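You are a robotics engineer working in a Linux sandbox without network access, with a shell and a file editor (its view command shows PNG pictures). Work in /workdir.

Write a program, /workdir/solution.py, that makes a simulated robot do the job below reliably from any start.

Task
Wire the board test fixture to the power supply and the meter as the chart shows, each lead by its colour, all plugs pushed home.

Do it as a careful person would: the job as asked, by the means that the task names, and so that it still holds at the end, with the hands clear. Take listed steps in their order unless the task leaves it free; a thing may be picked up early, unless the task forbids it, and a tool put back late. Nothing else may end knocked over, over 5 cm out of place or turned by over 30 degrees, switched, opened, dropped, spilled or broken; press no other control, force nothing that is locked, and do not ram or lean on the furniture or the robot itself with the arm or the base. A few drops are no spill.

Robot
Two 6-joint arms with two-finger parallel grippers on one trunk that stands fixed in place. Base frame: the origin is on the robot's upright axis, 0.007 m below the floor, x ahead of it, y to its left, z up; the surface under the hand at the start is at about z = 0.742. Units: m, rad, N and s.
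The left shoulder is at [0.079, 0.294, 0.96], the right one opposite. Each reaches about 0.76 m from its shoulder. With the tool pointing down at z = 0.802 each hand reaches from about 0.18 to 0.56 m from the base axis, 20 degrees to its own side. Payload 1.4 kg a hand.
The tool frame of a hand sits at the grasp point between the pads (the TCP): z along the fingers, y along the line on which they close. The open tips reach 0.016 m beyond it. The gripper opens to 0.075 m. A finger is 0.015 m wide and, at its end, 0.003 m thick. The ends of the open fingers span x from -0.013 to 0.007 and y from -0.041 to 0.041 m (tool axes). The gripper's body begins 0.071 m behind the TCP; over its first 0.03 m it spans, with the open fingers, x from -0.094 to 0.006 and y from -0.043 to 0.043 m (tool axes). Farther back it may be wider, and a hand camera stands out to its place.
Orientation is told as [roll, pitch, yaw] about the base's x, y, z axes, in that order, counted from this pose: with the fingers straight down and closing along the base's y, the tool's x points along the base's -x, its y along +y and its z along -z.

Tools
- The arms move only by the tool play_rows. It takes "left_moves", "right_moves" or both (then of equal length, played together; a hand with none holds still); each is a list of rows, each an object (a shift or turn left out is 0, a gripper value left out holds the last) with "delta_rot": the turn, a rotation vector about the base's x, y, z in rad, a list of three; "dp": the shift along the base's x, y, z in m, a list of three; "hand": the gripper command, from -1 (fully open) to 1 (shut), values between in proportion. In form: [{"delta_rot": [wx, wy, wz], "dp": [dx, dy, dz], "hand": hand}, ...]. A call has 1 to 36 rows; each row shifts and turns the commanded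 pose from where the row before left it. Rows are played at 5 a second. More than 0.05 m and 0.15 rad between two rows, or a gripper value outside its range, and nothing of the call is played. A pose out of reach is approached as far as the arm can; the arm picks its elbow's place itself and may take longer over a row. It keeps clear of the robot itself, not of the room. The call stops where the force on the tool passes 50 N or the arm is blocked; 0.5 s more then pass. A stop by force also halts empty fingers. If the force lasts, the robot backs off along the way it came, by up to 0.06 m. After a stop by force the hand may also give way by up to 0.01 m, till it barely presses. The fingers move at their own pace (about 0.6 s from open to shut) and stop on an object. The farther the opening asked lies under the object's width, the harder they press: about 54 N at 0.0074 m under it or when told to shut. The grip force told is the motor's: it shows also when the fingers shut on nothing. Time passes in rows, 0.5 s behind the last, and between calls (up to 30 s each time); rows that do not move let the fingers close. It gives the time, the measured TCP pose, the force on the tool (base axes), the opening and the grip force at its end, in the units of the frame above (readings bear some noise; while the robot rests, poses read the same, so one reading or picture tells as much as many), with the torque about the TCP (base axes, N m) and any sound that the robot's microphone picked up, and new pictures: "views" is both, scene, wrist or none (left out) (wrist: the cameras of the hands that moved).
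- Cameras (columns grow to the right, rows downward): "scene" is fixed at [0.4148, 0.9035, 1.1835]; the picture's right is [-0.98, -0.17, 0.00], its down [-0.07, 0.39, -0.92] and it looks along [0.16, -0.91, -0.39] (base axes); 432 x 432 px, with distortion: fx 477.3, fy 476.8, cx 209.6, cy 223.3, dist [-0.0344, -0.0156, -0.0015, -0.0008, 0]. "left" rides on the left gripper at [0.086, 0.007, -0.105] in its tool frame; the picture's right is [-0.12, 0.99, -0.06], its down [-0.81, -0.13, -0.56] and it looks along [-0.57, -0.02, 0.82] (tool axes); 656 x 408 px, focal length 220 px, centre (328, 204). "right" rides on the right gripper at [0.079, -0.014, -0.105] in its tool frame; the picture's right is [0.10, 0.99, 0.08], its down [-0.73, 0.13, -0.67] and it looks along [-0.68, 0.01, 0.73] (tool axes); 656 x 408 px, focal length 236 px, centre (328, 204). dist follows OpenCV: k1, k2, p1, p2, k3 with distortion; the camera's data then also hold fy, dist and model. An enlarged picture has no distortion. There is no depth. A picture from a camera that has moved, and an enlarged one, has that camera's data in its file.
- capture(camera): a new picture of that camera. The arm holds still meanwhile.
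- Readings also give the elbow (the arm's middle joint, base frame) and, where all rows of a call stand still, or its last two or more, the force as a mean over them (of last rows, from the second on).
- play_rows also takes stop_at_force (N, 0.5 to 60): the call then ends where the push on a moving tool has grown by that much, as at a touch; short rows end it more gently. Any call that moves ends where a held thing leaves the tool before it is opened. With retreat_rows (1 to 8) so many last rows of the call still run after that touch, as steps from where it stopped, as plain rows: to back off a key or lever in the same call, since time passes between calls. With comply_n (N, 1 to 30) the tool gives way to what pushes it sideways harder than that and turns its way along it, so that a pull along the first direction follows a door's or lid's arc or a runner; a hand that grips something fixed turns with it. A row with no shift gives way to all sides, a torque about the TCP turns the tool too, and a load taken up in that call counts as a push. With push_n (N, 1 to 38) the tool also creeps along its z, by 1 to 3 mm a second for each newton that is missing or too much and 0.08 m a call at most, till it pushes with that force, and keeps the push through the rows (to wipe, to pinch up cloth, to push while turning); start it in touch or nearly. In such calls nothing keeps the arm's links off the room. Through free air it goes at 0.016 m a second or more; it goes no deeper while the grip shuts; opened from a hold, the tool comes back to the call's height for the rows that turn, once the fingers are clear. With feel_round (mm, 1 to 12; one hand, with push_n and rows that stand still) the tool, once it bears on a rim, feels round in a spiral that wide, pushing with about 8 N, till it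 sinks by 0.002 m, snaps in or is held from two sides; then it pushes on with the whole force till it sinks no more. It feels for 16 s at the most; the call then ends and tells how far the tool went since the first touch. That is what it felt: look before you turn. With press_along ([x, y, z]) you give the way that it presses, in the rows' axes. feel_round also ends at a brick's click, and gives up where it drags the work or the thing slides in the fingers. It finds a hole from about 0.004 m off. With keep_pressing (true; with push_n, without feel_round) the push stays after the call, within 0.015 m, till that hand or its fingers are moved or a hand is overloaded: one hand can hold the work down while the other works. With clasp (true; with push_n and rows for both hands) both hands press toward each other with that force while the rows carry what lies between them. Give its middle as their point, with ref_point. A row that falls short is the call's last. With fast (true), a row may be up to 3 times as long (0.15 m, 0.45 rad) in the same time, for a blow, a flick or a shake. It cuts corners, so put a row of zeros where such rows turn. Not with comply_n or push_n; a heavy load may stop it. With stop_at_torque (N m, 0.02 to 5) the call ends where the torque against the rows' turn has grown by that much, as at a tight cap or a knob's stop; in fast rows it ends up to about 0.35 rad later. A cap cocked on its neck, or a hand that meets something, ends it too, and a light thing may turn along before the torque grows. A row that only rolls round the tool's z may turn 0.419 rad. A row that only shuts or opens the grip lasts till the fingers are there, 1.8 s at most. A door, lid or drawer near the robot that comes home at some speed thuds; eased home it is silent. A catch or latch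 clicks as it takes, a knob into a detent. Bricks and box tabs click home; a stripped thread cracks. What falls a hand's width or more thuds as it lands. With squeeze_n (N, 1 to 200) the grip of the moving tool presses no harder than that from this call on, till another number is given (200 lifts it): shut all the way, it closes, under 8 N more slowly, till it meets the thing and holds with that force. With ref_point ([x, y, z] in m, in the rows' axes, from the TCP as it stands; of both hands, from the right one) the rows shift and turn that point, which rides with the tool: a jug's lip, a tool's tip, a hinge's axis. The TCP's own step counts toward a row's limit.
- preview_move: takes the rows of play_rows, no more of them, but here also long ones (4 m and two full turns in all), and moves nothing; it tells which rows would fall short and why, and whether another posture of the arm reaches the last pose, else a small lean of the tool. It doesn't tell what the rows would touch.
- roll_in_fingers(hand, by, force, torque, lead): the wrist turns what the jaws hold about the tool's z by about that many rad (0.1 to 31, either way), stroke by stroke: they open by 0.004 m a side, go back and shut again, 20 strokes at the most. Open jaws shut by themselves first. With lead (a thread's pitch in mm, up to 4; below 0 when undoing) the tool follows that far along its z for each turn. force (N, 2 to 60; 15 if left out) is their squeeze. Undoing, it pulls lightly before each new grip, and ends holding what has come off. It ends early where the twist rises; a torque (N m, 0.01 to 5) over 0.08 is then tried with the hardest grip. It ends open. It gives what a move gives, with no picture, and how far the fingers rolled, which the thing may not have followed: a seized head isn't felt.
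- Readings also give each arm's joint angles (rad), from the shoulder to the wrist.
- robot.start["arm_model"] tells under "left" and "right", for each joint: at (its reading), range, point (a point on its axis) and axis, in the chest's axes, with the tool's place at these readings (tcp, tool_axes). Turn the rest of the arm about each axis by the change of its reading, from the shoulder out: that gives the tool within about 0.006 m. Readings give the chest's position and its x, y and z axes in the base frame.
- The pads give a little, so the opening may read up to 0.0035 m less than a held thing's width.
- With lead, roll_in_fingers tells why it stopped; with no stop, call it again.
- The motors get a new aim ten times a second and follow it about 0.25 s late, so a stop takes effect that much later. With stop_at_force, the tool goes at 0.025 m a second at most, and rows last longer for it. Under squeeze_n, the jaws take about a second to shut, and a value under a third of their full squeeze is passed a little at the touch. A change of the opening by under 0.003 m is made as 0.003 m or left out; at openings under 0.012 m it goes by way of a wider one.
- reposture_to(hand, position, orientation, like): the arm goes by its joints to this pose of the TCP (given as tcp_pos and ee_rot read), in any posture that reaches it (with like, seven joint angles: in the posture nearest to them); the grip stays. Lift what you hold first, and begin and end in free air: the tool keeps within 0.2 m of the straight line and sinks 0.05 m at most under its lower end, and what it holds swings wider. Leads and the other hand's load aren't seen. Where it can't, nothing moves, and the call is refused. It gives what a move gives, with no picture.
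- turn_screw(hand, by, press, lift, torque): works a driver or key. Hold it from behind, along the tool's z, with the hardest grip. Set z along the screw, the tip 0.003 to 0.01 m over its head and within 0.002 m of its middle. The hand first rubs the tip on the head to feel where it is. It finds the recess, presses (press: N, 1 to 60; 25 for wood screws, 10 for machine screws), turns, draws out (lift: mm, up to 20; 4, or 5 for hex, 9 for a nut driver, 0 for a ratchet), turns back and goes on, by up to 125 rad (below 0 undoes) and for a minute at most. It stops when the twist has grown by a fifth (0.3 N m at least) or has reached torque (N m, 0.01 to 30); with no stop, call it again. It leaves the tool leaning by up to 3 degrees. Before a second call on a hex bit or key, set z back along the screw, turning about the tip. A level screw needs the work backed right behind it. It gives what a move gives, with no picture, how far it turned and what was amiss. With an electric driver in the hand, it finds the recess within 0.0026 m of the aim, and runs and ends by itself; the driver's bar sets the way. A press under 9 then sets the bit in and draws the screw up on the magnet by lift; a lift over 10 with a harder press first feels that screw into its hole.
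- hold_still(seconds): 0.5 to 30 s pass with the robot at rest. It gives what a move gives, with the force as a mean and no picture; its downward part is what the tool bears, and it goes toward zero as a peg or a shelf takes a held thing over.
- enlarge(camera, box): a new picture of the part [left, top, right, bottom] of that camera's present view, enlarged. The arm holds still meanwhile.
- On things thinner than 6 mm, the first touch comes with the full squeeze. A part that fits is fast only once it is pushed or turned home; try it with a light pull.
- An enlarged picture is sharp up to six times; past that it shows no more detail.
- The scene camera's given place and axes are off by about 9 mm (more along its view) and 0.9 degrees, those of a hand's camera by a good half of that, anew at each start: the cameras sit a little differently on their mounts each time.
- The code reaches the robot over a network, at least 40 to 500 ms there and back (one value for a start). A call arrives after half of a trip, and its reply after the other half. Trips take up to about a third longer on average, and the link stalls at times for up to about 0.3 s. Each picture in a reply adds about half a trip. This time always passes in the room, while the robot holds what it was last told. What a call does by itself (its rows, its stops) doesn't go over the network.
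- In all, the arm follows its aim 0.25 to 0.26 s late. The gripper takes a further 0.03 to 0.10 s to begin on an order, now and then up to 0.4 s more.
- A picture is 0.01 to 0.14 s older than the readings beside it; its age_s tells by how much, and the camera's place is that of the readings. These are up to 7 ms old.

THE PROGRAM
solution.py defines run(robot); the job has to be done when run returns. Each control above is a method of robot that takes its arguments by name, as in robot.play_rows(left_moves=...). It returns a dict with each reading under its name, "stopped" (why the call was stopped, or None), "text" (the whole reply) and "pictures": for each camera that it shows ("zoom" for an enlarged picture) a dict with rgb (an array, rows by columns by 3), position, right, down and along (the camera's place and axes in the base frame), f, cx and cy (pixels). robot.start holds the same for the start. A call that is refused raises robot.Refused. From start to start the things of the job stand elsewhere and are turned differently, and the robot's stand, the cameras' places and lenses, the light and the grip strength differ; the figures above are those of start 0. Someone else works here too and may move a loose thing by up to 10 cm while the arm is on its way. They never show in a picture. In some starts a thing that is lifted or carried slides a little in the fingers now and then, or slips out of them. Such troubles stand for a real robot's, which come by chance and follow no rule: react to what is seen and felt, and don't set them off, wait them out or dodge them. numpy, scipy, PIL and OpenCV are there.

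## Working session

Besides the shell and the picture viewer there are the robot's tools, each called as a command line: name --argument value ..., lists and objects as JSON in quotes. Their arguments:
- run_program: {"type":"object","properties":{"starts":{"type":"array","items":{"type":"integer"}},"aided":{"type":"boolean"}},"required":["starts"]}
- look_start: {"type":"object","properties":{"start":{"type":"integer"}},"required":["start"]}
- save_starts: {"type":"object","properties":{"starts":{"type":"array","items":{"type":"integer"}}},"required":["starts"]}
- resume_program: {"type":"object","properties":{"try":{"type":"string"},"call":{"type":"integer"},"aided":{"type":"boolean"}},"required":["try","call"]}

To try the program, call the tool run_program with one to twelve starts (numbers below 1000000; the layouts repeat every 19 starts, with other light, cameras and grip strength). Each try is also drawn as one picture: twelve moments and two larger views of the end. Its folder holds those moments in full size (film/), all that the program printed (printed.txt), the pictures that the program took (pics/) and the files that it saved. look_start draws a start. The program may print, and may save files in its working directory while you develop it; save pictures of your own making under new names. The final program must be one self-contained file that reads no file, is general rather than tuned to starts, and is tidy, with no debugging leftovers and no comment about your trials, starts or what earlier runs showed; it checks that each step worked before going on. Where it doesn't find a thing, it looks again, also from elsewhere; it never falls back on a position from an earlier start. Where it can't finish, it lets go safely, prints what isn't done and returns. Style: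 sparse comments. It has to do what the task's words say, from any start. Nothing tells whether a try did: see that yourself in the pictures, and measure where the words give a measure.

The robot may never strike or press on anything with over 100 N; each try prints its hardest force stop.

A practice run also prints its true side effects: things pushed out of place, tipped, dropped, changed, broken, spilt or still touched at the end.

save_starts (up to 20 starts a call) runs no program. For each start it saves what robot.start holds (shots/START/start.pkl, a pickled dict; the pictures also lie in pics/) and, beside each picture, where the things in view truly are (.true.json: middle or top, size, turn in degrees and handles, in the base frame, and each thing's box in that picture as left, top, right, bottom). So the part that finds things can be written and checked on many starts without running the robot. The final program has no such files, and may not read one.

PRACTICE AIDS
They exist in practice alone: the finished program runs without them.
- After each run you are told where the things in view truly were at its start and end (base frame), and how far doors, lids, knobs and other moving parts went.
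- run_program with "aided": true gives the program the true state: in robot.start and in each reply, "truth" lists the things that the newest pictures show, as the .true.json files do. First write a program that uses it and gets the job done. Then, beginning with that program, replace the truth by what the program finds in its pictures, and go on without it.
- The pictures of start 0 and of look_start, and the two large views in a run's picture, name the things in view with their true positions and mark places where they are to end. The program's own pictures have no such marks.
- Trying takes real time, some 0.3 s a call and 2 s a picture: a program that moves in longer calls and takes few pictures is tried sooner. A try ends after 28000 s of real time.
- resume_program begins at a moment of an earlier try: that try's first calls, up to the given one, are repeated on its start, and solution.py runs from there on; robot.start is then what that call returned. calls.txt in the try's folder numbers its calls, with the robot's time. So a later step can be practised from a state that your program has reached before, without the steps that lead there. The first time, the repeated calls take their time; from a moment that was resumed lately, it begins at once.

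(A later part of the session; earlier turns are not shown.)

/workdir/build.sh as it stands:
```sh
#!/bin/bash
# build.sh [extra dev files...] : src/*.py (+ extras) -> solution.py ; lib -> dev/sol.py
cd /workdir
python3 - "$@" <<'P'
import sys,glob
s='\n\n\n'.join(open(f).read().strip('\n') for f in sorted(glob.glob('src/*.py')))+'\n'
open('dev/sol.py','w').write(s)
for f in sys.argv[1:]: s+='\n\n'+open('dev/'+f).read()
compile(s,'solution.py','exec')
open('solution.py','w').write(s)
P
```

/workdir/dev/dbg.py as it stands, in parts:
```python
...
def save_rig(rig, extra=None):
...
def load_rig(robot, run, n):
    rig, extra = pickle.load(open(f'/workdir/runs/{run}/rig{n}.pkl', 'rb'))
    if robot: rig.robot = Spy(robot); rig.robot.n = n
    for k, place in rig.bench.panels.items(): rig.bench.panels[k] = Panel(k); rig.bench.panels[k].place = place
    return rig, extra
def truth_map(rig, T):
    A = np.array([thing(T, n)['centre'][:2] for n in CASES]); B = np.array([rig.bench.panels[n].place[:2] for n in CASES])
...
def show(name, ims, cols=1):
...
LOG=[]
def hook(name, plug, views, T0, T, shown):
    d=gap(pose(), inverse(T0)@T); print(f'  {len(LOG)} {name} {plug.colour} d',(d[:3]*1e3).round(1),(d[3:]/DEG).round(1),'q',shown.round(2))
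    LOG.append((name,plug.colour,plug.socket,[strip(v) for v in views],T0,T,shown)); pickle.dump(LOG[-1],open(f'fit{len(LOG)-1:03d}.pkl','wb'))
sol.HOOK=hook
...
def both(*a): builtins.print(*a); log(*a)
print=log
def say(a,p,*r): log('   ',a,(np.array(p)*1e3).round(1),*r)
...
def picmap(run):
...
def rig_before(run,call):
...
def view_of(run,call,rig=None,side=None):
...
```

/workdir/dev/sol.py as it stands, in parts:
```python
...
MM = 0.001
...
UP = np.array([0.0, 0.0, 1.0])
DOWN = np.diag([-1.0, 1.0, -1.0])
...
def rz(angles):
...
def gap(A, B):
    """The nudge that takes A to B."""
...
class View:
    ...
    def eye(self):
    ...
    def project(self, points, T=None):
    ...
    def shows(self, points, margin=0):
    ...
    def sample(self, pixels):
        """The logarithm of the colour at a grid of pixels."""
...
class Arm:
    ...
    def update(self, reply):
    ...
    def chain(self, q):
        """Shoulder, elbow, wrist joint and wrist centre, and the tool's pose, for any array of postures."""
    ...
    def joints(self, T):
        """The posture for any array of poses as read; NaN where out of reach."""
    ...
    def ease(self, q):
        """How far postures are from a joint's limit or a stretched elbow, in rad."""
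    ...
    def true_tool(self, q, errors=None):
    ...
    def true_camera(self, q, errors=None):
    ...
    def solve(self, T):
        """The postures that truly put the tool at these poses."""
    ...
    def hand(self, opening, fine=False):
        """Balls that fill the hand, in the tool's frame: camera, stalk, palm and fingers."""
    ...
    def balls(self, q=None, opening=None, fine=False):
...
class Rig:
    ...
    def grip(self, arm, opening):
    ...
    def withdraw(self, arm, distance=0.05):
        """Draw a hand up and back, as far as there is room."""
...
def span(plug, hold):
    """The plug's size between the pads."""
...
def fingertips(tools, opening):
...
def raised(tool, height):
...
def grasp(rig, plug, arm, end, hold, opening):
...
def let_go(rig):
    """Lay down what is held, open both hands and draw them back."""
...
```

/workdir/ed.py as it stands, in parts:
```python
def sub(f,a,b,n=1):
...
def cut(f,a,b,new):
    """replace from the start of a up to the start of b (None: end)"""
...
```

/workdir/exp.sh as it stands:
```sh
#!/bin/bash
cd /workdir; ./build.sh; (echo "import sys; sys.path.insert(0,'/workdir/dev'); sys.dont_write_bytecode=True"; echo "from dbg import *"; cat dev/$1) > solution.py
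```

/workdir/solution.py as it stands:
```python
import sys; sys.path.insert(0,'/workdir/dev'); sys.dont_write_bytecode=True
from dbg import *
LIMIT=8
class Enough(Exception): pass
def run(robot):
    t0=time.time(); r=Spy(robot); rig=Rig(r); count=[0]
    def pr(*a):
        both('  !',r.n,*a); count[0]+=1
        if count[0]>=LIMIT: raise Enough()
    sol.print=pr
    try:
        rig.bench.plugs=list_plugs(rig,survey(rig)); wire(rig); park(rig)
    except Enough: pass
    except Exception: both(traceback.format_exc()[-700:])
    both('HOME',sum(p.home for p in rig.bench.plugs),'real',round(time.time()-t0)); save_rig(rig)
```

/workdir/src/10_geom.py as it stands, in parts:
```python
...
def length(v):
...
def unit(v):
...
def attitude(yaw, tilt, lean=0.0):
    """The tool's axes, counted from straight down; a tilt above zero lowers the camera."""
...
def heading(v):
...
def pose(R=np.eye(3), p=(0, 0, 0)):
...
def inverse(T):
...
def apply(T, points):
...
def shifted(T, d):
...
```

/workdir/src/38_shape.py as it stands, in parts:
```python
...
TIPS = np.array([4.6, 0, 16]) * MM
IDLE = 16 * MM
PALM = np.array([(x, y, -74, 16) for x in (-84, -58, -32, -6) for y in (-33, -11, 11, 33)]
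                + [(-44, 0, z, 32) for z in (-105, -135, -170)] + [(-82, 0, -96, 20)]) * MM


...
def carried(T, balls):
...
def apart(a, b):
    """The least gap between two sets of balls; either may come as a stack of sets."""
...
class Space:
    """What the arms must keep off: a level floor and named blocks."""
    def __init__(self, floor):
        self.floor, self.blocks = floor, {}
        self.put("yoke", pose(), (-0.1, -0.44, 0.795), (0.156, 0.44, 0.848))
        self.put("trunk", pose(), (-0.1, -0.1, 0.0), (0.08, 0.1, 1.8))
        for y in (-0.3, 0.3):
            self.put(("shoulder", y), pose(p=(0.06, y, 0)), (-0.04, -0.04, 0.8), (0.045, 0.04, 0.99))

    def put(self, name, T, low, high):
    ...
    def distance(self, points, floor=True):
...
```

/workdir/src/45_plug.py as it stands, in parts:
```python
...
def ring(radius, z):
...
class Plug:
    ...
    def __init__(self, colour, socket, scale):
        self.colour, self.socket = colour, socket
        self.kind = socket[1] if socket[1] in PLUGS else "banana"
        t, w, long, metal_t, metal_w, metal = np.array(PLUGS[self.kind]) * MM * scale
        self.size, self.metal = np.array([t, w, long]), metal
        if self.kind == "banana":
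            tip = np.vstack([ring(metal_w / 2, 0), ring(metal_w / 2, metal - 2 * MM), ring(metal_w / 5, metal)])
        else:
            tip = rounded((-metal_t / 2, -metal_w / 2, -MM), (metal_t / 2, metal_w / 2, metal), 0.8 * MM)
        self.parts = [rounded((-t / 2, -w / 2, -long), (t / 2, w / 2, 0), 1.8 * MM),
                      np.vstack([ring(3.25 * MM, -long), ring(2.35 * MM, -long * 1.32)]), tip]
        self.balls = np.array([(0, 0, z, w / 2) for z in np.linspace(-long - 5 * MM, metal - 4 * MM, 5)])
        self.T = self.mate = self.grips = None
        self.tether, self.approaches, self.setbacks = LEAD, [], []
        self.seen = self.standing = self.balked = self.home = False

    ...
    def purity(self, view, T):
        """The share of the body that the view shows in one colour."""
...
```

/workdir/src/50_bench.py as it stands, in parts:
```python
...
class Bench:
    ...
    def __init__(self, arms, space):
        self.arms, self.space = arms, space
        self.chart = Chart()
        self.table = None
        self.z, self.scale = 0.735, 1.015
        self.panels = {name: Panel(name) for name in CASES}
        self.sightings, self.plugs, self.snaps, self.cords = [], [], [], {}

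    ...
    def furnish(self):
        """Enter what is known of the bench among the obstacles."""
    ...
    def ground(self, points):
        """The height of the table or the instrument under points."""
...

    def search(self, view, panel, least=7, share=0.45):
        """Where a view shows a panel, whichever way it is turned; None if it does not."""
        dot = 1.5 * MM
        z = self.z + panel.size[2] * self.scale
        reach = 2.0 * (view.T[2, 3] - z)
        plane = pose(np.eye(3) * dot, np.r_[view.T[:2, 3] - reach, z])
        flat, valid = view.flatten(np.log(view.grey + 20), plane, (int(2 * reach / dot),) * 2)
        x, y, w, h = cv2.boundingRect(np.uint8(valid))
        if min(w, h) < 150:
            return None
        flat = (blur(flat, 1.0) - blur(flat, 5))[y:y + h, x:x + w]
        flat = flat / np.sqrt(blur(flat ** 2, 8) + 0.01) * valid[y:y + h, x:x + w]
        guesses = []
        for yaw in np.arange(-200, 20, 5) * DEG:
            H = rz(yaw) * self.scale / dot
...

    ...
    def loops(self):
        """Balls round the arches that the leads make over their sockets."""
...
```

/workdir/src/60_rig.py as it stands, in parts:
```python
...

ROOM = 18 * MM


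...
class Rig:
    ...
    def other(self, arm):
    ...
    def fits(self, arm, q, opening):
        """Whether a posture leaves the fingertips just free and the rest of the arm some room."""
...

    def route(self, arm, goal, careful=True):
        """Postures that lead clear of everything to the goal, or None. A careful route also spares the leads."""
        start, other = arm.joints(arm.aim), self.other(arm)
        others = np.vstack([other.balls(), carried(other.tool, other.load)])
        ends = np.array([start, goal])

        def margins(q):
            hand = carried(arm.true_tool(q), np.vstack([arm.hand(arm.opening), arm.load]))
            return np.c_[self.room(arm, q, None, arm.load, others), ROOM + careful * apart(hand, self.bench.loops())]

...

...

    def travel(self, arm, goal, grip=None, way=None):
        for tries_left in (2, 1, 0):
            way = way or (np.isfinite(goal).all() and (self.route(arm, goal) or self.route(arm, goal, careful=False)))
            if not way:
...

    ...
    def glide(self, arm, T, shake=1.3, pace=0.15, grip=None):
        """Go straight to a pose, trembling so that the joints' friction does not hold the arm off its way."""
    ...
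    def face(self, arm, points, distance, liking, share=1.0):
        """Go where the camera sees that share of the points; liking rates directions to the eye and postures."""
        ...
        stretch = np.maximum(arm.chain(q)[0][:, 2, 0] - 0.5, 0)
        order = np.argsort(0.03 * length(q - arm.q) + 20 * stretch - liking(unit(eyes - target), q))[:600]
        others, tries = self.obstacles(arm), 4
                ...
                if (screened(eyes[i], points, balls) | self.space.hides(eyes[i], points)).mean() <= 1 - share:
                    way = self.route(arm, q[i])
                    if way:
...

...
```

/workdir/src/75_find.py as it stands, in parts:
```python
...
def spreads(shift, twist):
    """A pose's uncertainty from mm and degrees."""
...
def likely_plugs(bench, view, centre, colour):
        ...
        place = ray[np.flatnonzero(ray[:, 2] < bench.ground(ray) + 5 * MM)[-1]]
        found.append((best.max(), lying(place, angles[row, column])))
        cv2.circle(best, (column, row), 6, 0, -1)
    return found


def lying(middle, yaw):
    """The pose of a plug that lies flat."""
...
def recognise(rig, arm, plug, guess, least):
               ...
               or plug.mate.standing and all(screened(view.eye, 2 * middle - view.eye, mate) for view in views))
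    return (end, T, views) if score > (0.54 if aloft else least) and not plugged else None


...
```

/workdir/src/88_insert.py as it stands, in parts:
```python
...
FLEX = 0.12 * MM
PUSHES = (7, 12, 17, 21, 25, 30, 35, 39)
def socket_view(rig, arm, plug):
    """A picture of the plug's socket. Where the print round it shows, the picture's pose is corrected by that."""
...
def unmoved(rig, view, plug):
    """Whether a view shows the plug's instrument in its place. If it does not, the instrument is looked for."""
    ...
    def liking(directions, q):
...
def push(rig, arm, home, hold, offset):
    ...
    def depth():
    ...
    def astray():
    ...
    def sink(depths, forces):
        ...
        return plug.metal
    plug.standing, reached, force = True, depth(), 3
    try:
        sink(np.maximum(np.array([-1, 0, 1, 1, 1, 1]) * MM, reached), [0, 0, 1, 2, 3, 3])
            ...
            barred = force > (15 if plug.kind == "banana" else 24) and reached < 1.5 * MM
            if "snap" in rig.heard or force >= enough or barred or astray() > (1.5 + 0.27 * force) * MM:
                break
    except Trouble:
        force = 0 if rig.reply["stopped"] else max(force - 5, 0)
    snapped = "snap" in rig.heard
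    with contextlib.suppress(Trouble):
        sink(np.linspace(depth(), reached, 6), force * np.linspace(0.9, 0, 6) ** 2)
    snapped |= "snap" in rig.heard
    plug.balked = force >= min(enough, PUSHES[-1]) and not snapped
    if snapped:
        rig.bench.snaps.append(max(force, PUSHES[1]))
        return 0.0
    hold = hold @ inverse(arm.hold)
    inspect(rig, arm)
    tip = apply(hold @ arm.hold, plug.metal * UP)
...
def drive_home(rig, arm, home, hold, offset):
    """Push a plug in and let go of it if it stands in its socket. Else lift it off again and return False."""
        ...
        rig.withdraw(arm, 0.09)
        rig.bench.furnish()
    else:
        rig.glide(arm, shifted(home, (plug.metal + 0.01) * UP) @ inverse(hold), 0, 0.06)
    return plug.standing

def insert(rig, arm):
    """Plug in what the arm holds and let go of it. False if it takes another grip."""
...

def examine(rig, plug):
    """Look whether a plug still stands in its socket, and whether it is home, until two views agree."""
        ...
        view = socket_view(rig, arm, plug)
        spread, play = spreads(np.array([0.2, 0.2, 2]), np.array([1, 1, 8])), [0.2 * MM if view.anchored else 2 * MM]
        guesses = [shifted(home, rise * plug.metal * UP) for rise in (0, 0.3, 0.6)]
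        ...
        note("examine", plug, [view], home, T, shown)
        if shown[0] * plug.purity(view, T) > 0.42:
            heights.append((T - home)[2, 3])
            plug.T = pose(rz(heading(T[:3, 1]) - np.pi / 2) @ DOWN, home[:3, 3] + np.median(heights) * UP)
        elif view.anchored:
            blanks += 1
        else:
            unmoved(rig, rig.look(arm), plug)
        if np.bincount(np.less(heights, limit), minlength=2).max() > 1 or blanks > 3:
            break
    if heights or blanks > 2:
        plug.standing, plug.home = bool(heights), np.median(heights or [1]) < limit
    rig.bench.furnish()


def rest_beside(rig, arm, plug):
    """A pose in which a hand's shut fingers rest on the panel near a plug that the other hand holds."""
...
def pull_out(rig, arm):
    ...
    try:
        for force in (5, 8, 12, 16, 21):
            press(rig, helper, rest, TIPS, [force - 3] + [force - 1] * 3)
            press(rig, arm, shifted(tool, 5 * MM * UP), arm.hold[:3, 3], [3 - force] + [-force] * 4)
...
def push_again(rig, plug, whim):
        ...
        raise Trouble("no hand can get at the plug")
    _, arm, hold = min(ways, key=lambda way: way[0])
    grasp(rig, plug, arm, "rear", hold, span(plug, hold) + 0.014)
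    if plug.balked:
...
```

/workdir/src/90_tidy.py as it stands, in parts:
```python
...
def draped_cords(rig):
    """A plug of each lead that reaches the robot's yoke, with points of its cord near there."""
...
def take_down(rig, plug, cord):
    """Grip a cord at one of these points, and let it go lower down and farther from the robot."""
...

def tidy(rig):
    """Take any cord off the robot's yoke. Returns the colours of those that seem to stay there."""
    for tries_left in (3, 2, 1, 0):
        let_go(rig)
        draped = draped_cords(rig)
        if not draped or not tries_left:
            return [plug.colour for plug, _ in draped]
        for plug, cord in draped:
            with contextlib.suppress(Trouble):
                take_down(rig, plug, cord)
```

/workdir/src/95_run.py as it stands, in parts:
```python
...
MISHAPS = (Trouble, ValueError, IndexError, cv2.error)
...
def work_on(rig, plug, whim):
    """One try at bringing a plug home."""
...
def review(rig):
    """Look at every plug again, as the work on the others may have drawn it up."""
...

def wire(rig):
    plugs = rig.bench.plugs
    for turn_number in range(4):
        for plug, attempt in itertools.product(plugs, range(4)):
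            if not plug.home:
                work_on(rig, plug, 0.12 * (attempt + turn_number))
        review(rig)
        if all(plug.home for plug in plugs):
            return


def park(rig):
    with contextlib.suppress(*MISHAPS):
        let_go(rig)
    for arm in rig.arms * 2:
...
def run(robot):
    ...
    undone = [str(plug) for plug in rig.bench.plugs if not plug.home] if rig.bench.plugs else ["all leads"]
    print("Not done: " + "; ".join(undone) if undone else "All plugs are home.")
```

```bash
cd /workdir; cat > /tmp/p.py <<'E'
import sys; sys.path.insert(0,'/workdir')
from ed import *
sub('src/38_shape.py','''        self.put("yoke", pose(), (-0.1, -0.44, 0.795), (0.156, 0.44, 0.848))''','''        self.put("yoke", pose(), *YOKE)''')
sub('src/38_shape.py','''IDLE = 16 * MM
''','''IDLE = 16 * MM
# Corners of the plate that carries the robot's shoulders.
YOKE = (-0.1, -0.44, 0.795), (0.156, 0.44, 0.848)
''')
# dev memory
sub('dev/dbg.py',"pickle.dump(LOG[-1],open(f'fit{len(LOG)-1:03d}.pkl','wb'))","pickle.dump(LOG[-1],open(f'fit{len(LOG)-1:03d}.pkl','wb')); LOG[-1]=None")
# routes keep wider of the cords
f='src/60_rig.py'
sub(f,'''    def route(self, arm, goal, careful=True):
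        """Postures that lead clear of everything to the goal, or None. A careful route also spares the leads."""''','''    def route(self, arm, goal, careful=True, berth=0.0):
        """Postures that lead clear of everything to the goal, or None. A careful route also gives the leads a berth."""''')
sub(f,'''ROOM + careful * apart(hand, self.bench.loops())]''','''ROOM + careful * (apart(hand, loops) - berth)]''')
sub(f,'''        ends = np.array([start, goal])
''','''        ends, loops = np.array([start, goal]), self.bench.loops()
''')
sub(f,'''    def travel(self, arm, goal, grip=None, way=None):''','''    def careful_route(self, arm, goal):
        return not arm.plug and self.route(arm, goal, berth=BERTH) or self.route(arm, goal)

    def travel(self, arm, goal, grip=None, way=None):''')
sub(f,'''(self.route(arm, goal) or self.route(arm, goal, careful=False))''','''(self.careful_route(arm, goal) or self.route(arm, goal, careful=False))''')
sub(f,'''way = self.route(arm, q[i])''','''way = self.careful_route(arm, q[i])''')
sub(f,'''ROOM = 18 * MM
''','''ROOM, BERTH = 18 * MM, 50 * MM
''')
sub(f,'''        order = np.argsort(0.03 * length(q - arm.q) + 20 * stretch - liking(unit(eyes - target), q))[:600]''','''        crowding = np.maximum(BERTH - apart(carried(arm.true_tool(q), arm.hand(0)[::4]), self.bench.loops()), 0)
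        order = np.argsort(0.03 * length(q - arm.q) + 20 * stretch + 2 * crowding - liking(unit(eyes - target), q))[:600]''')
# the chart is no plug
f='src/75_find.py'
sub(f,'''        found.append((best.max(), lying(place, angles[row, column])))
''','''        found += [(best.max(), lying(place, angles[row, column]))] * (not bench.on_chart(view.eye, place))
''')
sub(f,'''    return (end, T, views) if score > (0.54 if aloft else least) and not plugged else None''','''    sure = score > (0.54 if aloft else least) and not rig.bench.on_chart(views[0].eye, middle)
    return (end, T, views) if sure and not plugged else None''')
f='src/50_bench.py'
sub(f,'''    def search(self, view, panel''','''    def on_chart(self, eye, point):
        """Whether what is seen at a point may be a part of the chart, whose white margin looks much like a plug."""
        chart = Space(0.0)
        chart.blocks = {name: self.space.blocks[name] for name in ("chart", "easel")}
        return chart.distance(point + np.outer(np.arange(0, 0.1, 5 * MM), unit(eye - point))).min() < 0.014

    def search(self, view, panel''')
# pushing
f='src/88_insert.py'
sub(f,'''            if "snap" in rig.heard or force >= enough or barred or astray() > (1.5 + 0.27 * force) * MM:
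                break
    except Trouble:
        force = 0 if rig.reply["stopped"] else max(force - 5, 0)
    snapped = "snap" in rig.heard
''','''            snapped = "snap" in rig.heard
            if snapped or force >= enough or barred or astray() > (1.5 + 0.27 * force) * MM:
                break
        if snapped:
            sink(min(depth() + MM, plug.metal + FLEX * force), [force] + [force + 2] * 4)
            say("on", apply(inverse(home) @ arm.tool, tip))
    except Trouble:
        force = 0 if rig.reply["stopped"] else max(force - 5, 0)
    snapped |= "snap" in rig.heard
''')
sub(f,'''    plug.standing, reached, force = True, depth(), 3
''','''    plug.standing, snapped, reached, force = True, False, depth(), 3
''')
sub(f,'''    plug.balked = force >= min(enough, PUSHES[-1]) and not snapped
''','''    plug.snapped |= snapped
    plug.balked = force >= min(enough, PUSHES[-1]) and not snapped
''')
cut(f,'def examine(rig, plug):','        spread, play = spreads(np.array([0.2, 0.2, 2])','''def gaping(view, plug, place):
    """Whether a view shows the dark hole of the plug's socket in its bright rim."""
    radii = (2.4, 2.9, 3.4) if plug.kind == "banana" else (7.5, 8.5)
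    hole, *rim = view.sample(view.project(place + [ring(radius * MM, 0) for radius in (0.7, *radii)])).mean(axis=2)
    return np.percentile(np.max(rim, axis=0), 25) > hole.mean() + 0.5


def examine(rig, plug):
    """Look whether a plug still stands in its socket, and whether it is home, until two views agree."""
    heights, gaps, limit = [], 0, (0.9 + plug.balked * (0.7 if plug.snapped else 0.3)) * MM
    for attempt in range(8):
        seat = rig.bench.seat(plug)
        home = pose(rz(heading(plug.T[:3, 1]) - np.pi / 2) @ DOWN, seat[:3, 3])
        points = home[:3, 3] + np.vstack([ring(0.011, 8 * MM)[::2], ring(0.011, 0.02)[::2]])
        slant = unit(UP - rz(2.4 * attempt - 0.8) @ seat[:3, 1])
        for arm in sorted(rig.arms, key=lambda arm: length(arm.shoulder - home[:3, 3] - 0.1 * slant)):
            if rig.face(arm, points, (0.2, 0.36), lambda ways, q: ways @ slant - 2 * np.maximum(ways[:, 2] - 0.77, 0), 0.7):
                break
        else:
            continue
        view = socket_view(rig, arm, plug)
''')
cut(f,'        if shown[0] * plug.purity(view, T) > 0.42:','    rig.bench.furnish()\n\n\ndef rest_beside','''        if shown[0] * plug.purity(view, T) > 0.42:
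            heights.append((T - home)[2, 3])
            plug.T = pose(rz(heading(T[:3, 1]) - np.pi / 2) @ DOWN, home[:3, 3] + np.median(heights) * UP)
        elif view.anchored:
            gaps += gaping(view, plug, home[:3, 3])
        else:
            unmoved(rig, rig.look(arm), plug)
        if np.bincount(np.less(heights, limit), minlength=2).max() > 1 or gaps > 1:
            break
    if gaps > len(heights):
        plug.standing = plug.home = False
    elif heights:
        plug.home = np.median(heights) < limit
''')
cut(f,'def rest_beside(','    try:\n        for force in (5, 8, 12, 16, 21)','''def rest_beside(rig, arm, plug, hold):
    """A pose in which a hand's shut fingers rest on the panel near a plug that the other hand holds so, or None."""
    bench, seat, holder, count, draw = rig.bench, rig.bench.seat(plug), rig.other(arm), 10000, rig.random.uniform
    others = np.vstack([holder.balls(holder.solve(plug.T @ inverse(hold)), span(plug, hold)), carried(plug.T, plug.balls)])
    for _ in range(5):
        places = apply(seat, draw((-0.07, -0.025, 0), (0.07, 0.035, 0), (count, 3)))
        R = attitude(heading(places - arm.shoulder) + draw(-2, 2, count), draw(-1, 1, count), draw(-0.9, 0.9, count))
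        tools = pose(R, places - R @ TIPS)
        tools[:, 2, 3] += seat[2, 3] - fingertips(tools, 0)[..., 2].min(axis=1)
        on_panel = (bench.ground(places[:, None] + ring(7 * MM, 0)[::3]) == seat[2, 3]).all(axis=1)
        tools = tools[on_panel & (rig.space.distance(places + 0.01 * UP) > 9 * MM) & (arm.ease(arm.joints(tools)) > 0.2)][:600]
        gaps = np.minimum(apart(arm.balls(arm.joints(tools), 0), others), 0.02)
        for i in np.argsort(length(apply(tools, TIPS) - seat[:3, 3]) + 0.1 * tools[:, 2, 2] - 4 * gaps):
            if gaps[i] > 0:
                q = arm.solve(np.array([raised(tools[i], height) for height in (3 * MM, 0.02, 0.04)]))
                if arm.ease(q).min() > 0.1 and apart(arm.balls(q, 0), others).min() > 6 * MM and rig.fits(arm, q[0], 0):
                    return tools[i]
    return None


def pull_out(rig, arm, rest):
    """Draw the held plug out of its socket, while the other hand rests on the instrument to hold it down."""
    plug, helper, tool = arm.plug, rig.other(arm), arm.tool
    rig.travel(helper, helper.solve(raised(rest, 0.04)), 0)
    rig.glide(helper, rest)
''')
cut(f,'    _, arm, hold = min(ways, key=lambda way: way[0])\n    grasp',None,'''    ways.sort(key=lambda way: way[0])
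    if plug.balked and not plug.snapped:
        plug.setbacks.append(plug.pushed_from)
        plug.balked = False
        for _, arm, hold in ways[:5]:
            rest = rest_beside(rig, rig.other(arm), plug, hold)
            if rest is not None:
                grasp(rig, plug, arm, "rear", hold, span(plug, hold) + 0.014)
                return pull_out(rig, arm, rest)
    _, arm, hold = ways[0]
    grasp(rig, plug, arm, "rear", hold, span(plug, hold) + 0.014)
    home = pose(plug.T[:3, :3], rig.bench.seat(plug)[:3, 3])
    drive_home(rig, arm, home, inverse(arm.tool) @ shifted(home, (plug.T - home)[2, 3] * UP), np.zeros(3))
''')
sub(f,'''    plug.snapped |= snapped
''','''    plug.snapped, plug.pushed_from = plug.snapped or snapped, arm.tool[:3, 0]
''')
sub('src/45_plug.py','''        self.T = self.mate = self.grips = None''','''        self.T = self.mate = self.grips = self.pushed_from = None''')
sub('src/45_plug.py','''self.standing = self.balked = self.home''','''self.standing = self.snapped = self.balked = self.home''')
sub(f,'''        plug.standing = plug.home = False
''','''        plug.standing = plug.snapped = plug.home = False
''')
f='src/95_run.py'
cut(f,'def wire(rig):','def park(','''def wire(rig):
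    plugs = rig.bench.plugs
    for turn_number in range(4):
        for plug, attempt in itertools.product(plugs, range(4)):
            if not plug.home:
                work_on(rig, plug, 0.12 * (attempt + turn_number))
        with contextlib.suppress(*MISHAPS):
            tidy(rig)
        review(rig)
        if all(plug.home for plug in plugs):
            return


''')
sub(f,'''    print("Not done: "''','''    undone += [f"taking the {plug.colour} lead off the robot" for plug, _ in rig.bench.draped]
    print("Not done: "''')
sub('src/50_bench.py','''self.snaps, self.cords = [], [], [], {}''','''self.snaps, self.draped, self.cords = [], [], [], [], {}''')
cut('src/90_tidy.py','def tidy(',None,'''def tidy(rig):
    """Take any cord off the robot's yoke."""
    for tries_left in (3, 2, 1, 0):
        let_go(rig)
        rig.bench.draped = draped_cords(rig)
        if not rig.bench.draped or not tries_left:
            return
        for plug, cord in rig.bench.draped:
            with contextlib.suppress(Trouble):
                take_down(rig, plug, cord)
''')
sub('dev/dbg.py','''    return rig, extra
def truth_map''','''    rig.bench.__dict__.setdefault('draped',[])
    for p in rig.bench.plugs: p.__dict__.setdefault('snapped',p.home); p.__dict__.setdefault('pushed_from',np.array([-1.,0,0]))
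    return rig, extra
def truth_map''')
E
python3 /tmp/p.py; ./build.sh; cat > /tmp/a.py <<'E'
from dbg import *
import resource
def fake(rig):
    def play(arm,path,grip=None):
        arm.q=np.array(path[-1]); arm.read=arm.aim=arm.chain(arm.q)[1]; rig.heard=''
        if grip is not None: arm.opening=grip
    rig.play=play
for run,n in (('055_start74',847),('055_start70',959)):
    rig,_=load_rig(None,run,n); fake(rig)
    def look(arm,at=None,zoom=1):
        e=arm.true_camera(arm.q)[:3,3]; print(arm.side,e.round(3),at.round(3),arm.tool[:3,3].round(2))
    rig.look=look
    t=time.time()
    try: draped_cords(rig)
    except AttributeError: pass
    print(time.time()-t)
    for col,y in (('yellow',-.2),('yellow',-.13),('yellow',-.06),('red',0.05),('red',.12),('red',.19),('red',.25)):
        p=[p for p in rig.bench.plugs if p.colour==col][0]; t=time.time()
        try: take_down(rig,p,np.array([(x,y,.852) for x in np.arange(.166,.215,.002)]))
        except Trouble as e: print(e,y)
        print('   t',round(time.time()-t,1))
print(resource.getrusage(0).ru_maxrss)
E
cd dev; python3 - < /tmp/a.py
```

```text
right [ 0.166 -0.241  1.092] [ 0.176 -0.14   0.838] [ 0.22 -0.21  0.98]
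right [ 0.165 -0.109  1.098] [ 0.176 -0.14   0.838] [ 0.22 -0.14  0.98]
right [ 0.171 -0.03   1.077] [ 0.176 -0.14   0.838] [ 0.21 -0.1   0.97]
right [ 0.166 -0.123  1.099] [ 0.176 -0.02   0.838] [ 0.2  -0.05  0.99]
right [ 0.168 -0.014  1.099] [ 0.176 -0.02   0.838] [0.23 0.02 0.99]
left [0.168 0.101 1.12 ] [ 0.176 -0.02   0.838] [0.21 0.08 1.02]
left [0.156 0.02  1.069] [0.176 0.12  0.838] [0.21 0.06 0.97]
left [0.161 0.138 1.158] [0.176 0.12  0.838] [0.2  0.14 1.05]
left [0.167 0.223 1.064] [0.176 0.12  0.838] [0.22 0.2  0.96]
left [0.179 0.155 1.054] [0.176 0.24  0.838] [0.21 0.19 0.95]
left [0.172 0.261 1.071] [0.176 0.24  0.838] [0.2  0.24 0.96]
left [0.163 0.34  1.081] [0.176 0.24  0.838] [0.23 0.3  0.99]
0.4323282241821289
    take down 0.0 right [ 0.2048 -0.2     0.852 ] [ 0.0462  0.0476 -0.0634]
   t 0.1
    take down 0.0 right [ 0.2007 -0.13    0.852 ] [ 0.0442 -0.0475 -0.075 ]
   t 0.1
    take down 0.0 right [ 0.2108 -0.06    0.852 ] [ 0.0443  0.0337 -0.0628]
   t 0.2
    take down 0.0 left [0.2016 0.05   0.852 ] [ 0.0476  0.0513 -0.0619]
   t 0.1
    take down 0.0 left [0.2151 0.12   0.852 ] [ 0.0418  0.0553 -0.0664]
   t 0.1
    take down 0.0 left [0.2123 0.19   0.852 ] [ 0.0475 -0.0303 -0.0581]
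   t 0.1
    take down 0.0 left [0.2166 0.25   0.852 ] [ 0.0419 -0.0491 -0.0748]
   t 0.2
right [ 0.171 -0.27   1.068] [ 0.176 -0.18   0.838] [ 0.24 -0.2   0.97]
right [ 0.166 -0.152  1.083] [ 0.176 -0.18   0.838] [ 0.21 -0.15  0.96]
right [ 0.165 -0.049  1.13 ] [ 0.176 -0.18   0.838] [ 0.21 -0.11  1.02]
right [ 0.168 -0.159  1.092] [ 0.176 -0.06   0.838] [ 0.24 -0.11  0.99]
right [ 0.168 -0.053  1.098] [ 0.176 -0.06   0.838] [ 0.24 -0.05  0.98]
left [0.167 0.077 1.126] [ 0.176 -0.06   0.838] [ 0.19 -0.    1.04]
left [ 0.173 -0.034  1.054] [0.176 0.06  0.838] [ 0.24 -0.01  0.95]
left [0.166 0.063 1.089] [0.176 0.06  0.838] [0.23 0.04 0.99]
left [0.161 0.158 1.074] [0.176 0.06  0.838] [0.23 0.12 0.98]
left [0.172 0.087 1.058] [0.176 0.18  0.838] [0.23 0.11 0.96]
left [0.164 0.185 1.072] [0.176 0.18  0.838] [0.19 0.21 0.95]
left [0.165 0.295 1.059] [0.176 0.18  0.838] [0.21 0.23 0.96]
0.4394843578338623
    take down 0.0 right [ 0.2043 -0.2     0.852 ] [ 0.049  -0.056  -0.0793]
   t 0.0
    take down 0.0 right [ 0.2017 -0.13    0.852 ] [ 0.0487  0.048  -0.0609]
   t 0.1
    take down 0.0 right [ 0.2092 -0.06    0.852 ] [ 0.0433 -0.0542 -0.0725]
   t 0.0
    take down 0.0 left [0.1994 0.05   0.852 ] [ 0.0468 -0.0426 -0.0719]
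   t 0.1
    take down 0.0 left [0.1936 0.12   0.852 ] [ 0.0478 -0.0551 -0.0721]
   t 0.1
    take down 0.0 left [0.2011 0.19   0.852 ] [ 0.0446  0.0471 -0.0716]
   t 0.2
    take down 0.0 left [0.2173 0.25   0.852 ] [ 0.0486  0.0242 -0.0699]
   t 0.1
160340
```

```bash
cd /workdir; for s in 74 70 67; do tail -n1 runs/055_start$s/calls.txt; done; grep "^316 " runs/055_start67/calls.txt; grep "^142 " runs/055_start71/calls.txt
cat >> dev/dbg.py <<'E'
def pick(robot,cases):
    def t_of(run,n): return [float(l.split()[1]) for l in open(f'/workdir/runs/{run}/calls.txt') if l.startswith(f'{n} ')][0]
    return min(cases,key=lambda c:abs(t_of(c[0],c[1])-robot.start['t']))
E
cat > dev/e19.py <<'E'
import resource
def run(robot):
    run,n,m=pick(robot,[('055_start74',847,847),('055_start70',959,959),('055_start67',316,318),('055_start71',142,142)])
    rig,_=load_rig(robot,run,m); rig.robot.n=n
    if run[-2:] in ('74','70'):
        tidy(rig); both('draped',[p.colour for p,_ in rig.bench.draped]); review(rig); park(rig)
    elif run[-2:]=='71':
        p=rig.bench.plugs[1]
        for i in range(4):
            if not p.home: work_on(rig,p,.12*i)
    else:
        a,b=rig.arms
        for x in rig.arms: x.update(robot.start)
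        a.aim=a.read
        c=a.tool[:3,3]+.06*UP
        for d in ([0,-1,.3],[1,-1,.5],[-1,-.7,.8],[1,-.2,.6]):
            pts=c+.06*unit(d)+ring(.01,0)
            if rig.face(b,pts,(.25,.4),lambda w,q:w@unit(d),.8): rig.look(b,c,2.2)
        rig.look(a); rig.grip(a,.0224); rig.look(b,c,2.2)
        for i in range(4):
            rig.withdraw(a,.03); rig.look(b,c,2.2); rig.look(a); both(gap(a.aim,a.read)*1e3)
    both('HOME',sum(p.home for p in rig.bench.plugs),resource.getrusage(0).ru_maxrss//1000); save_rig(rig)
E
./exp.sh e19.py
```

```text
847 1481.7 s play_rows
959 1850.6 s play_rows
733 1338.0 s enlarge
316 590.1 s play_rows
142 302.0 s play_rows
```

resume_program --try "055_start74" --call 847

```text
start 74: the program ran to its end; ended at 1755 s after 166 calls; force stops 0; side effects: none; picture: runs/056_start74/film.png
truly, at the start (base frame, m): red test lead middle [0.302, 0.502, 0.734]; red plug middle [0.234, 0.516, 0.735], turned 38.0 degrees; black test lead middle [0.554, 0.344, 0.732]; black plug middle [0.423, 0.36, 0.735], turned 77.0 degrees; black plug middle [0.445, 0.429, 0.735], turned 58.0 degrees; white test lead middle [0.315, -0.275, 0.732]; white plug middle [0.209, -0.216, 0.733], turned 57.0 degrees; yellow test lead middle [0.515, -0.403, 0.733]; yellow plug middle [0.384, -0.368, 0.735], turned 84.0 degrees; yellow plug middle [0.419, -0.349, 0.735], turned 27.0 degrees; bench meter middle [0.333, -0.117, 0.753], turned -84.0 degrees; bench power supply middle [0.378, 0.252, 0.757], turned -90.0 degrees; board test fixture middle [0.311, 0.052, 0.748], turned -89.0 degrees; wiring chart middle [0.578, 0.069, 0.855], turned -90.0 degrees
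truly, at the end (base frame, m): red test lead middle [0.323, 0.198, 0.799]; red plug middle [0.33, 0.294, 0.793], turned -62.0 degrees; red plug middle [0.28, 0.114, 0.773], turned -150.0 degrees; black test lead middle [0.263, 0.176, 0.784]; black plug middle [0.28, 0.072, 0.773], turned 46.0 degrees; black plug middle [0.33, 0.252, 0.793], turned -40.0 degrees; white test lead middle [0.307, 0.126, 0.787]; white plug middle [0.33, 0.211, 0.795], turned 1.0 degrees; white plug middle [0.28, 0.03, 0.777], turned 178.0 degrees; yellow test lead middle [0.243, -0.061, 0.791]; yellow plug middle [0.282, -0.012, 0.773], turned 138.0 degrees; yellow plug middle [0.28, -0.102, 0.785], turned 58.0 degrees; bench meter middle [0.333, -0.118, 0.753], turned -83.0 degrees; bench power supply middle [0.378, 0.252, 0.757], turned -90.0 degrees; board test fixture middle [0.311, 0.052, 0.748], turned -89.0 degrees; wiring chart middle [0.578, 0.069, 0.855], turned -90.0 degrees
draped ['black']
HOME 8 231
```

resume_program --try "055_start67" --call 316

```text
start 67: the program ran to its end; ended at 609 s after 18 calls; force stops 0; side effects: tr black lead is still touched; picture: runs/057_start67/film.png
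truly, at the start (base frame, m): red test lead middle [0.334, 0.495, 0.726]; red plug middle [0.217, 0.408, 0.731], turned 133.0 degrees; black test lead middle [0.442, 0.354, 0.728]; black plug middle [0.354, 0.314, 0.731], turned 80.0 degrees; black plug middle [0.284, 0.366, 0.731], turned 98.0 degrees; white test lead middle [0.431, -0.33, 0.728]; white plug middle [0.304, -0.31, 0.73], turned 77.0 degrees; white plug middle [0.315, -0.269, 0.729], turned 70.0 degrees; yellow test lead middle [0.424, -0.383, 0.729]; yellow plug middle [0.292, -0.4, 0.731], turned 87.0 degrees; yellow plug middle [0.294, -0.356, 0.731], turned 87.0 degrees; bench meter middle [0.291, -0.159, 0.749], turned -86.0 degrees; board test fixture middle [0.333, 0.011, 0.744], turned -95.0 degrees; bench power supply middle [0.316, 0.198, 0.753], turned -91.0 degrees; wiring chart middle [0.644, -0.043, 0.855], turned -88.0 degrees
truly, at the end (base frame, m): red test lead middle [0.334, 0.495, 0.726]; red plug middle [0.217, 0.408, 0.731], turned 133.0 degrees; red plug middle [0.217, 0.492, 0.731], turned 139.0 degrees; black test lead middle [0.312, 0.186, 0.848]; black plug middle [0.267, 0.195, 0.792], turned -66.0 degrees; black plug middle [0.446, 0.273, 0.738], turned -65.0 degrees; white test lead middle [0.319, 0.079, 0.795]; white plug middle [0.266, 0.153, 0.795], turned -179.0 degrees; yellow test lead middle [0.463, -0.399, 0.74]; yellow plug middle [0.292, -0.411, 0.731], turned 87.0 degrees; yellow plug middle [0.578, -0.273, 0.731], turned 113.0 degrees; bench power supply middle [0.314, 0.196, 0.755], turned -89.0 degrees; board test fixture middle [0.333, 0.011, 0.744], turned -95.0 degrees; wiring chart middle [0.644, -0.043, 0.855], turned -88.0 degrees; bench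 meter middle [0.291, -0.159, 0.749], turned -86.0 degrees
[  3.9139  -1.4475  -3.3027  -6.0796 -15.2077  -2.7496]
[ 2.6339 -1.0578 -6.5486 -0.2667 -8.9756 -9.0272]
[  5.0053  -2.4578  -8.2272  -5.7618 -13.7138  -3.7091]
[  5.0053  -2.4578  -8.2272  -5.7618 -13.7138  -3.7091]
HOME 3 142
```

resume_program --try "055_start71" --call 142

```text
start 71: the program ran to its end; ended at 826 s after 187 calls; force stops 0; side effects: none; picture: runs/058_start71/film.png
truly, at the start (base frame, m): red test lead middle [0.608, 0.339, 0.745]; red plug middle [0.482, 0.375, 0.747], turned 65.0 degrees; red plug middle [0.5, 0.415, 0.747], turned 65.0 degrees; black test lead middle [0.594, 0.307, 0.748]; black plug middle [0.456, 0.284, 0.748], turned 60.0 degrees; black plug middle [0.509, 0.284, 0.748], turned 155.0 degrees; white test lead middle [0.527, -0.316, 0.744]; white plug middle [0.397, -0.28, 0.746], turned 46.0 degrees; white plug middle [0.453, -0.222, 0.746], turned 95.0 degrees; yellow test lead middle [0.638, -0.471, 0.746]; yellow plug middle [0.549, -0.419, 0.747], turned 27.0 degrees; yellow plug middle [0.507, -0.461, 0.748], turned 108.0 degrees; board test fixture middle [0.529, 0.001, 0.76], turned -79.0 degrees; bench meter middle [0.583, -0.169, 0.765], turned -63.0 degrees
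truly, at the end (base frame, m): red test lead middle [0.608, 0.339, 0.745]; red plug middle [0.482, 0.375, 0.747], turned 65.0 degrees; red plug middle [0.5, 0.415, 0.747], turned 65.0 degrees; black test lead middle [0.594, 0.307, 0.748]; black plug middle [0.456, 0.284, 0.748], turned 60.0 degrees; black plug middle [0.509, 0.284, 0.748], turned 155.0 degrees; white test lead middle [0.416, -0.121, 0.756]; white plug middle [0.281, -0.17, 0.64], turned 118.0 degrees; white plug middle [0.506, -0.024, 0.786], turned -170.0 degrees; yellow test lead middle [0.638, -0.471, 0.746]; yellow plug middle [0.549, -0.419, 0.747], turned 27.0 degrees; yellow plug middle [0.507, -0.461, 0.748], turned 108.0 degrees; bench power supply middle [0.535, 0.189, 0.768], turned -92.0 degrees; wiring chart middle [0.821, -0.035, 0.871], turned -81.0 degrees; board test fixture middle [0.529, 0.0, 0.76], turned -79.0 degrees; bench meter middle [0.583, -0.169, 0.765], turned -63.0 degrees
@142 t302 w>sUSB
white lead to supply USB: neither the plug nor its cord can be got at
@189 t449 w>sUSB
white lead to supply USB: neither the plug nor its cord can be got at
@226 t542 w>sUSB
white lead to supply USB: neither the plug nor its cord can be got at
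@278 t687 w>sUSB
white lead to supply USB: neither the plug nor its cord can be got at
HOME 1 210
```

```bash
cd /workdir; grep "draped\|take down\|#" runs/056_start74/log.txt | awk '$0!~/ 0.0 /' | sed 's/  */ /g'| cut -c1-110; ./pics.py 056_start74 848-875 4 .48; cp v/a.png v/b.png; ./pics.py 057_start67 316-340 4 .48
```

```text
 draped [ 168. -200. 799.] black 0.9937834143638611 4.0
 draped [168. -36. 859.] yellow 0.8411247134208679 6.0
 take down 1.6 left [ 0.2165 -0.038 0.844 ] [ 0.0486 -0.0596 -0.0589]
 draped [168. 288. 856.] black 0.9997236132621765 3.0
 draped [174. -40. 790.] yellow 6.235936211851367e-08 7.0
 draped [168. 260. 862.] black 0.9997116923332214 3.0
 draped [174. -42. 790.] yellow 9.739508641359862e-06 6.0
 draped [168. 300. 829.] black 0.9995109438896179 3.0
 draped [174. -40. 790.] yellow 1.7870721791268807e-08 7.0
draped ['black']
12
12
```

View /workdir/v/b.png

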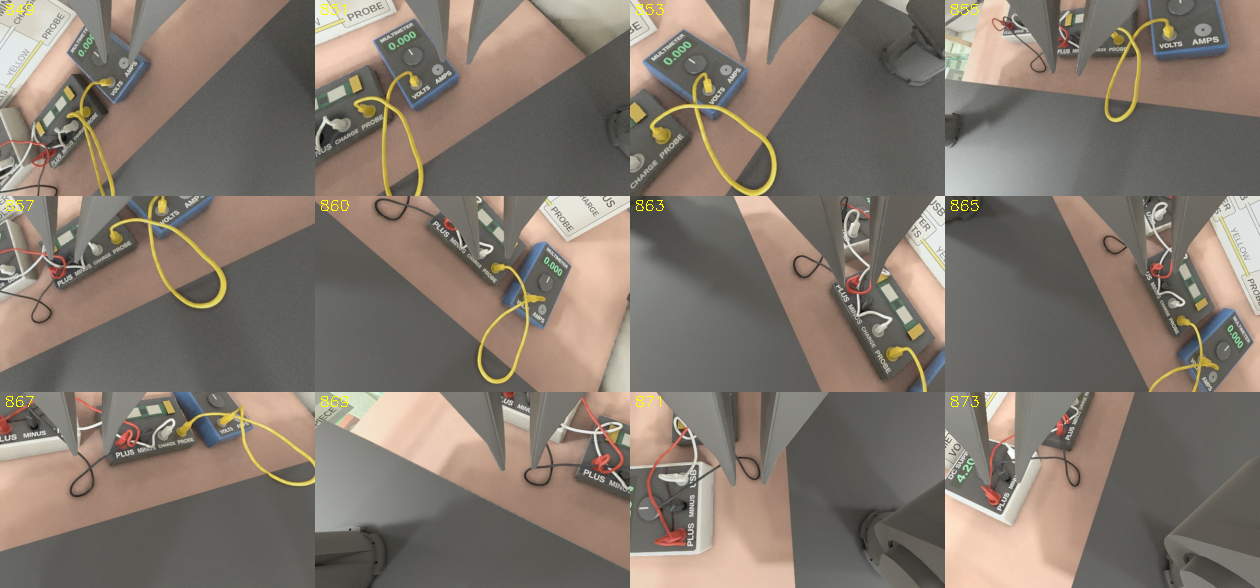

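View /workdir/v/a.png

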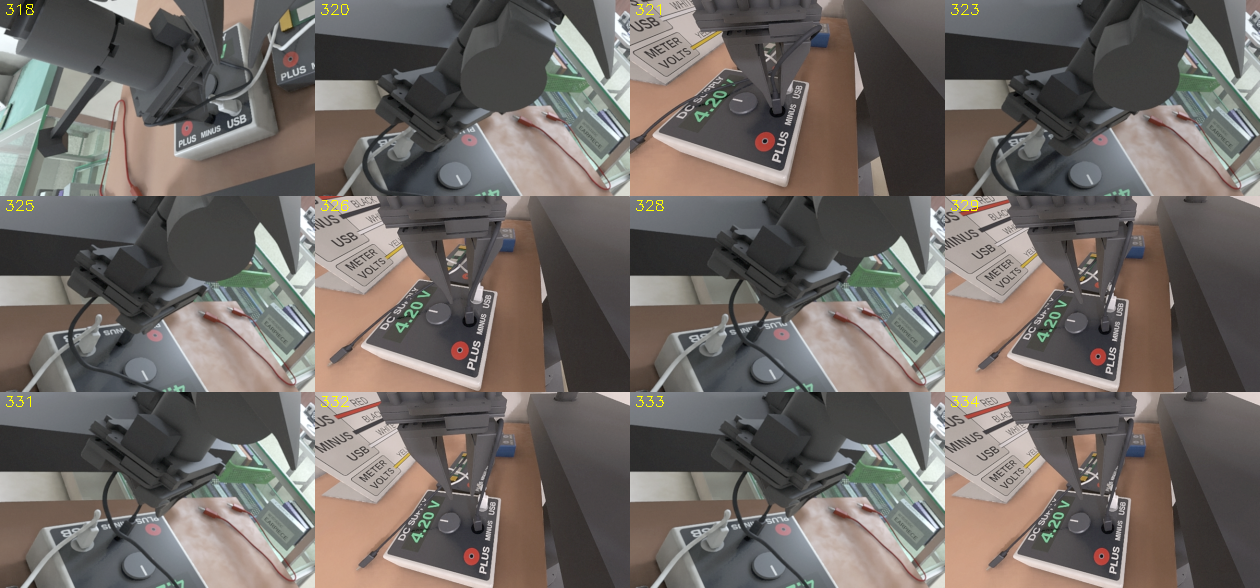

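```bash
cd /workdir; cat > /tmp/a.py <<'E'
from dbg import *
pm=picmap('057_start67'); ims=[]
for c,box in ((318,(220,80,540,330)),(320,(80,130,400,380)),(333,(130,70,450,320)),(321,(200,0,520,250))):
    im=cv2.imread(pm[c])[::-1,::-1,::-1][box[1]:box[3],box[0]:box[2]]
    ims.append(cv2.resize(np.uint8(np.clip(im/170.,0,1)**.55*255),None,fx=1.9,fy=1.9,interpolation=cv2.INTER_CUBIC))
show('a',ims,2)
run='056_start74'; rig=rig_before(run,2000)
for c in list(picmap(run))[:12]:
    v=view_of(run,c,rig,'right' if c<859 else 'left')
    xs=np.arange(.14,.19,.0005); out=[]
    for y in np.arange(-.25,.35,.1):
        P=np.array([[(x,y+dy,.848) for x in xs] for dy in np.arange(-.02,.02,.004)])
        if v.shows(P).all():
            s=v.sample(v.project(P)); s=np.median(s[...,0]-s[...,2],axis=0); out.append(round(xs[np.argmax(np.diff(s))]*1e3))
        else: out.append('   ')
    print(c,v.eye.round(3),*out)
E
cd dev; python3 - < /tmp/a.py
```

```text
849 [ 0.168 -0.239  1.093] 172 173                
851 [ 0.164 -0.111  1.099] 171 172                
853 [ 0.171 -0.031  1.078] 172 172                
855 [ 0.163 -0.124  1.1  ]     173 149 174 174 174
857 [ 0.17  -0.013  1.1  ]         144 172 171    
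860 [0.169 0.101 1.122]         147 172 172    
863 [0.155 0.019 1.073]                 173    
865 [0.162 0.137 1.157]             173 173 173
867 [0.165 0.222 1.065]         170 171 171    
869 [0.178 0.156 1.056]                 173 173
871 [0.171 0.259 1.074]                 188 173
873 [0.161 0.34  1.083]                 174 174
```

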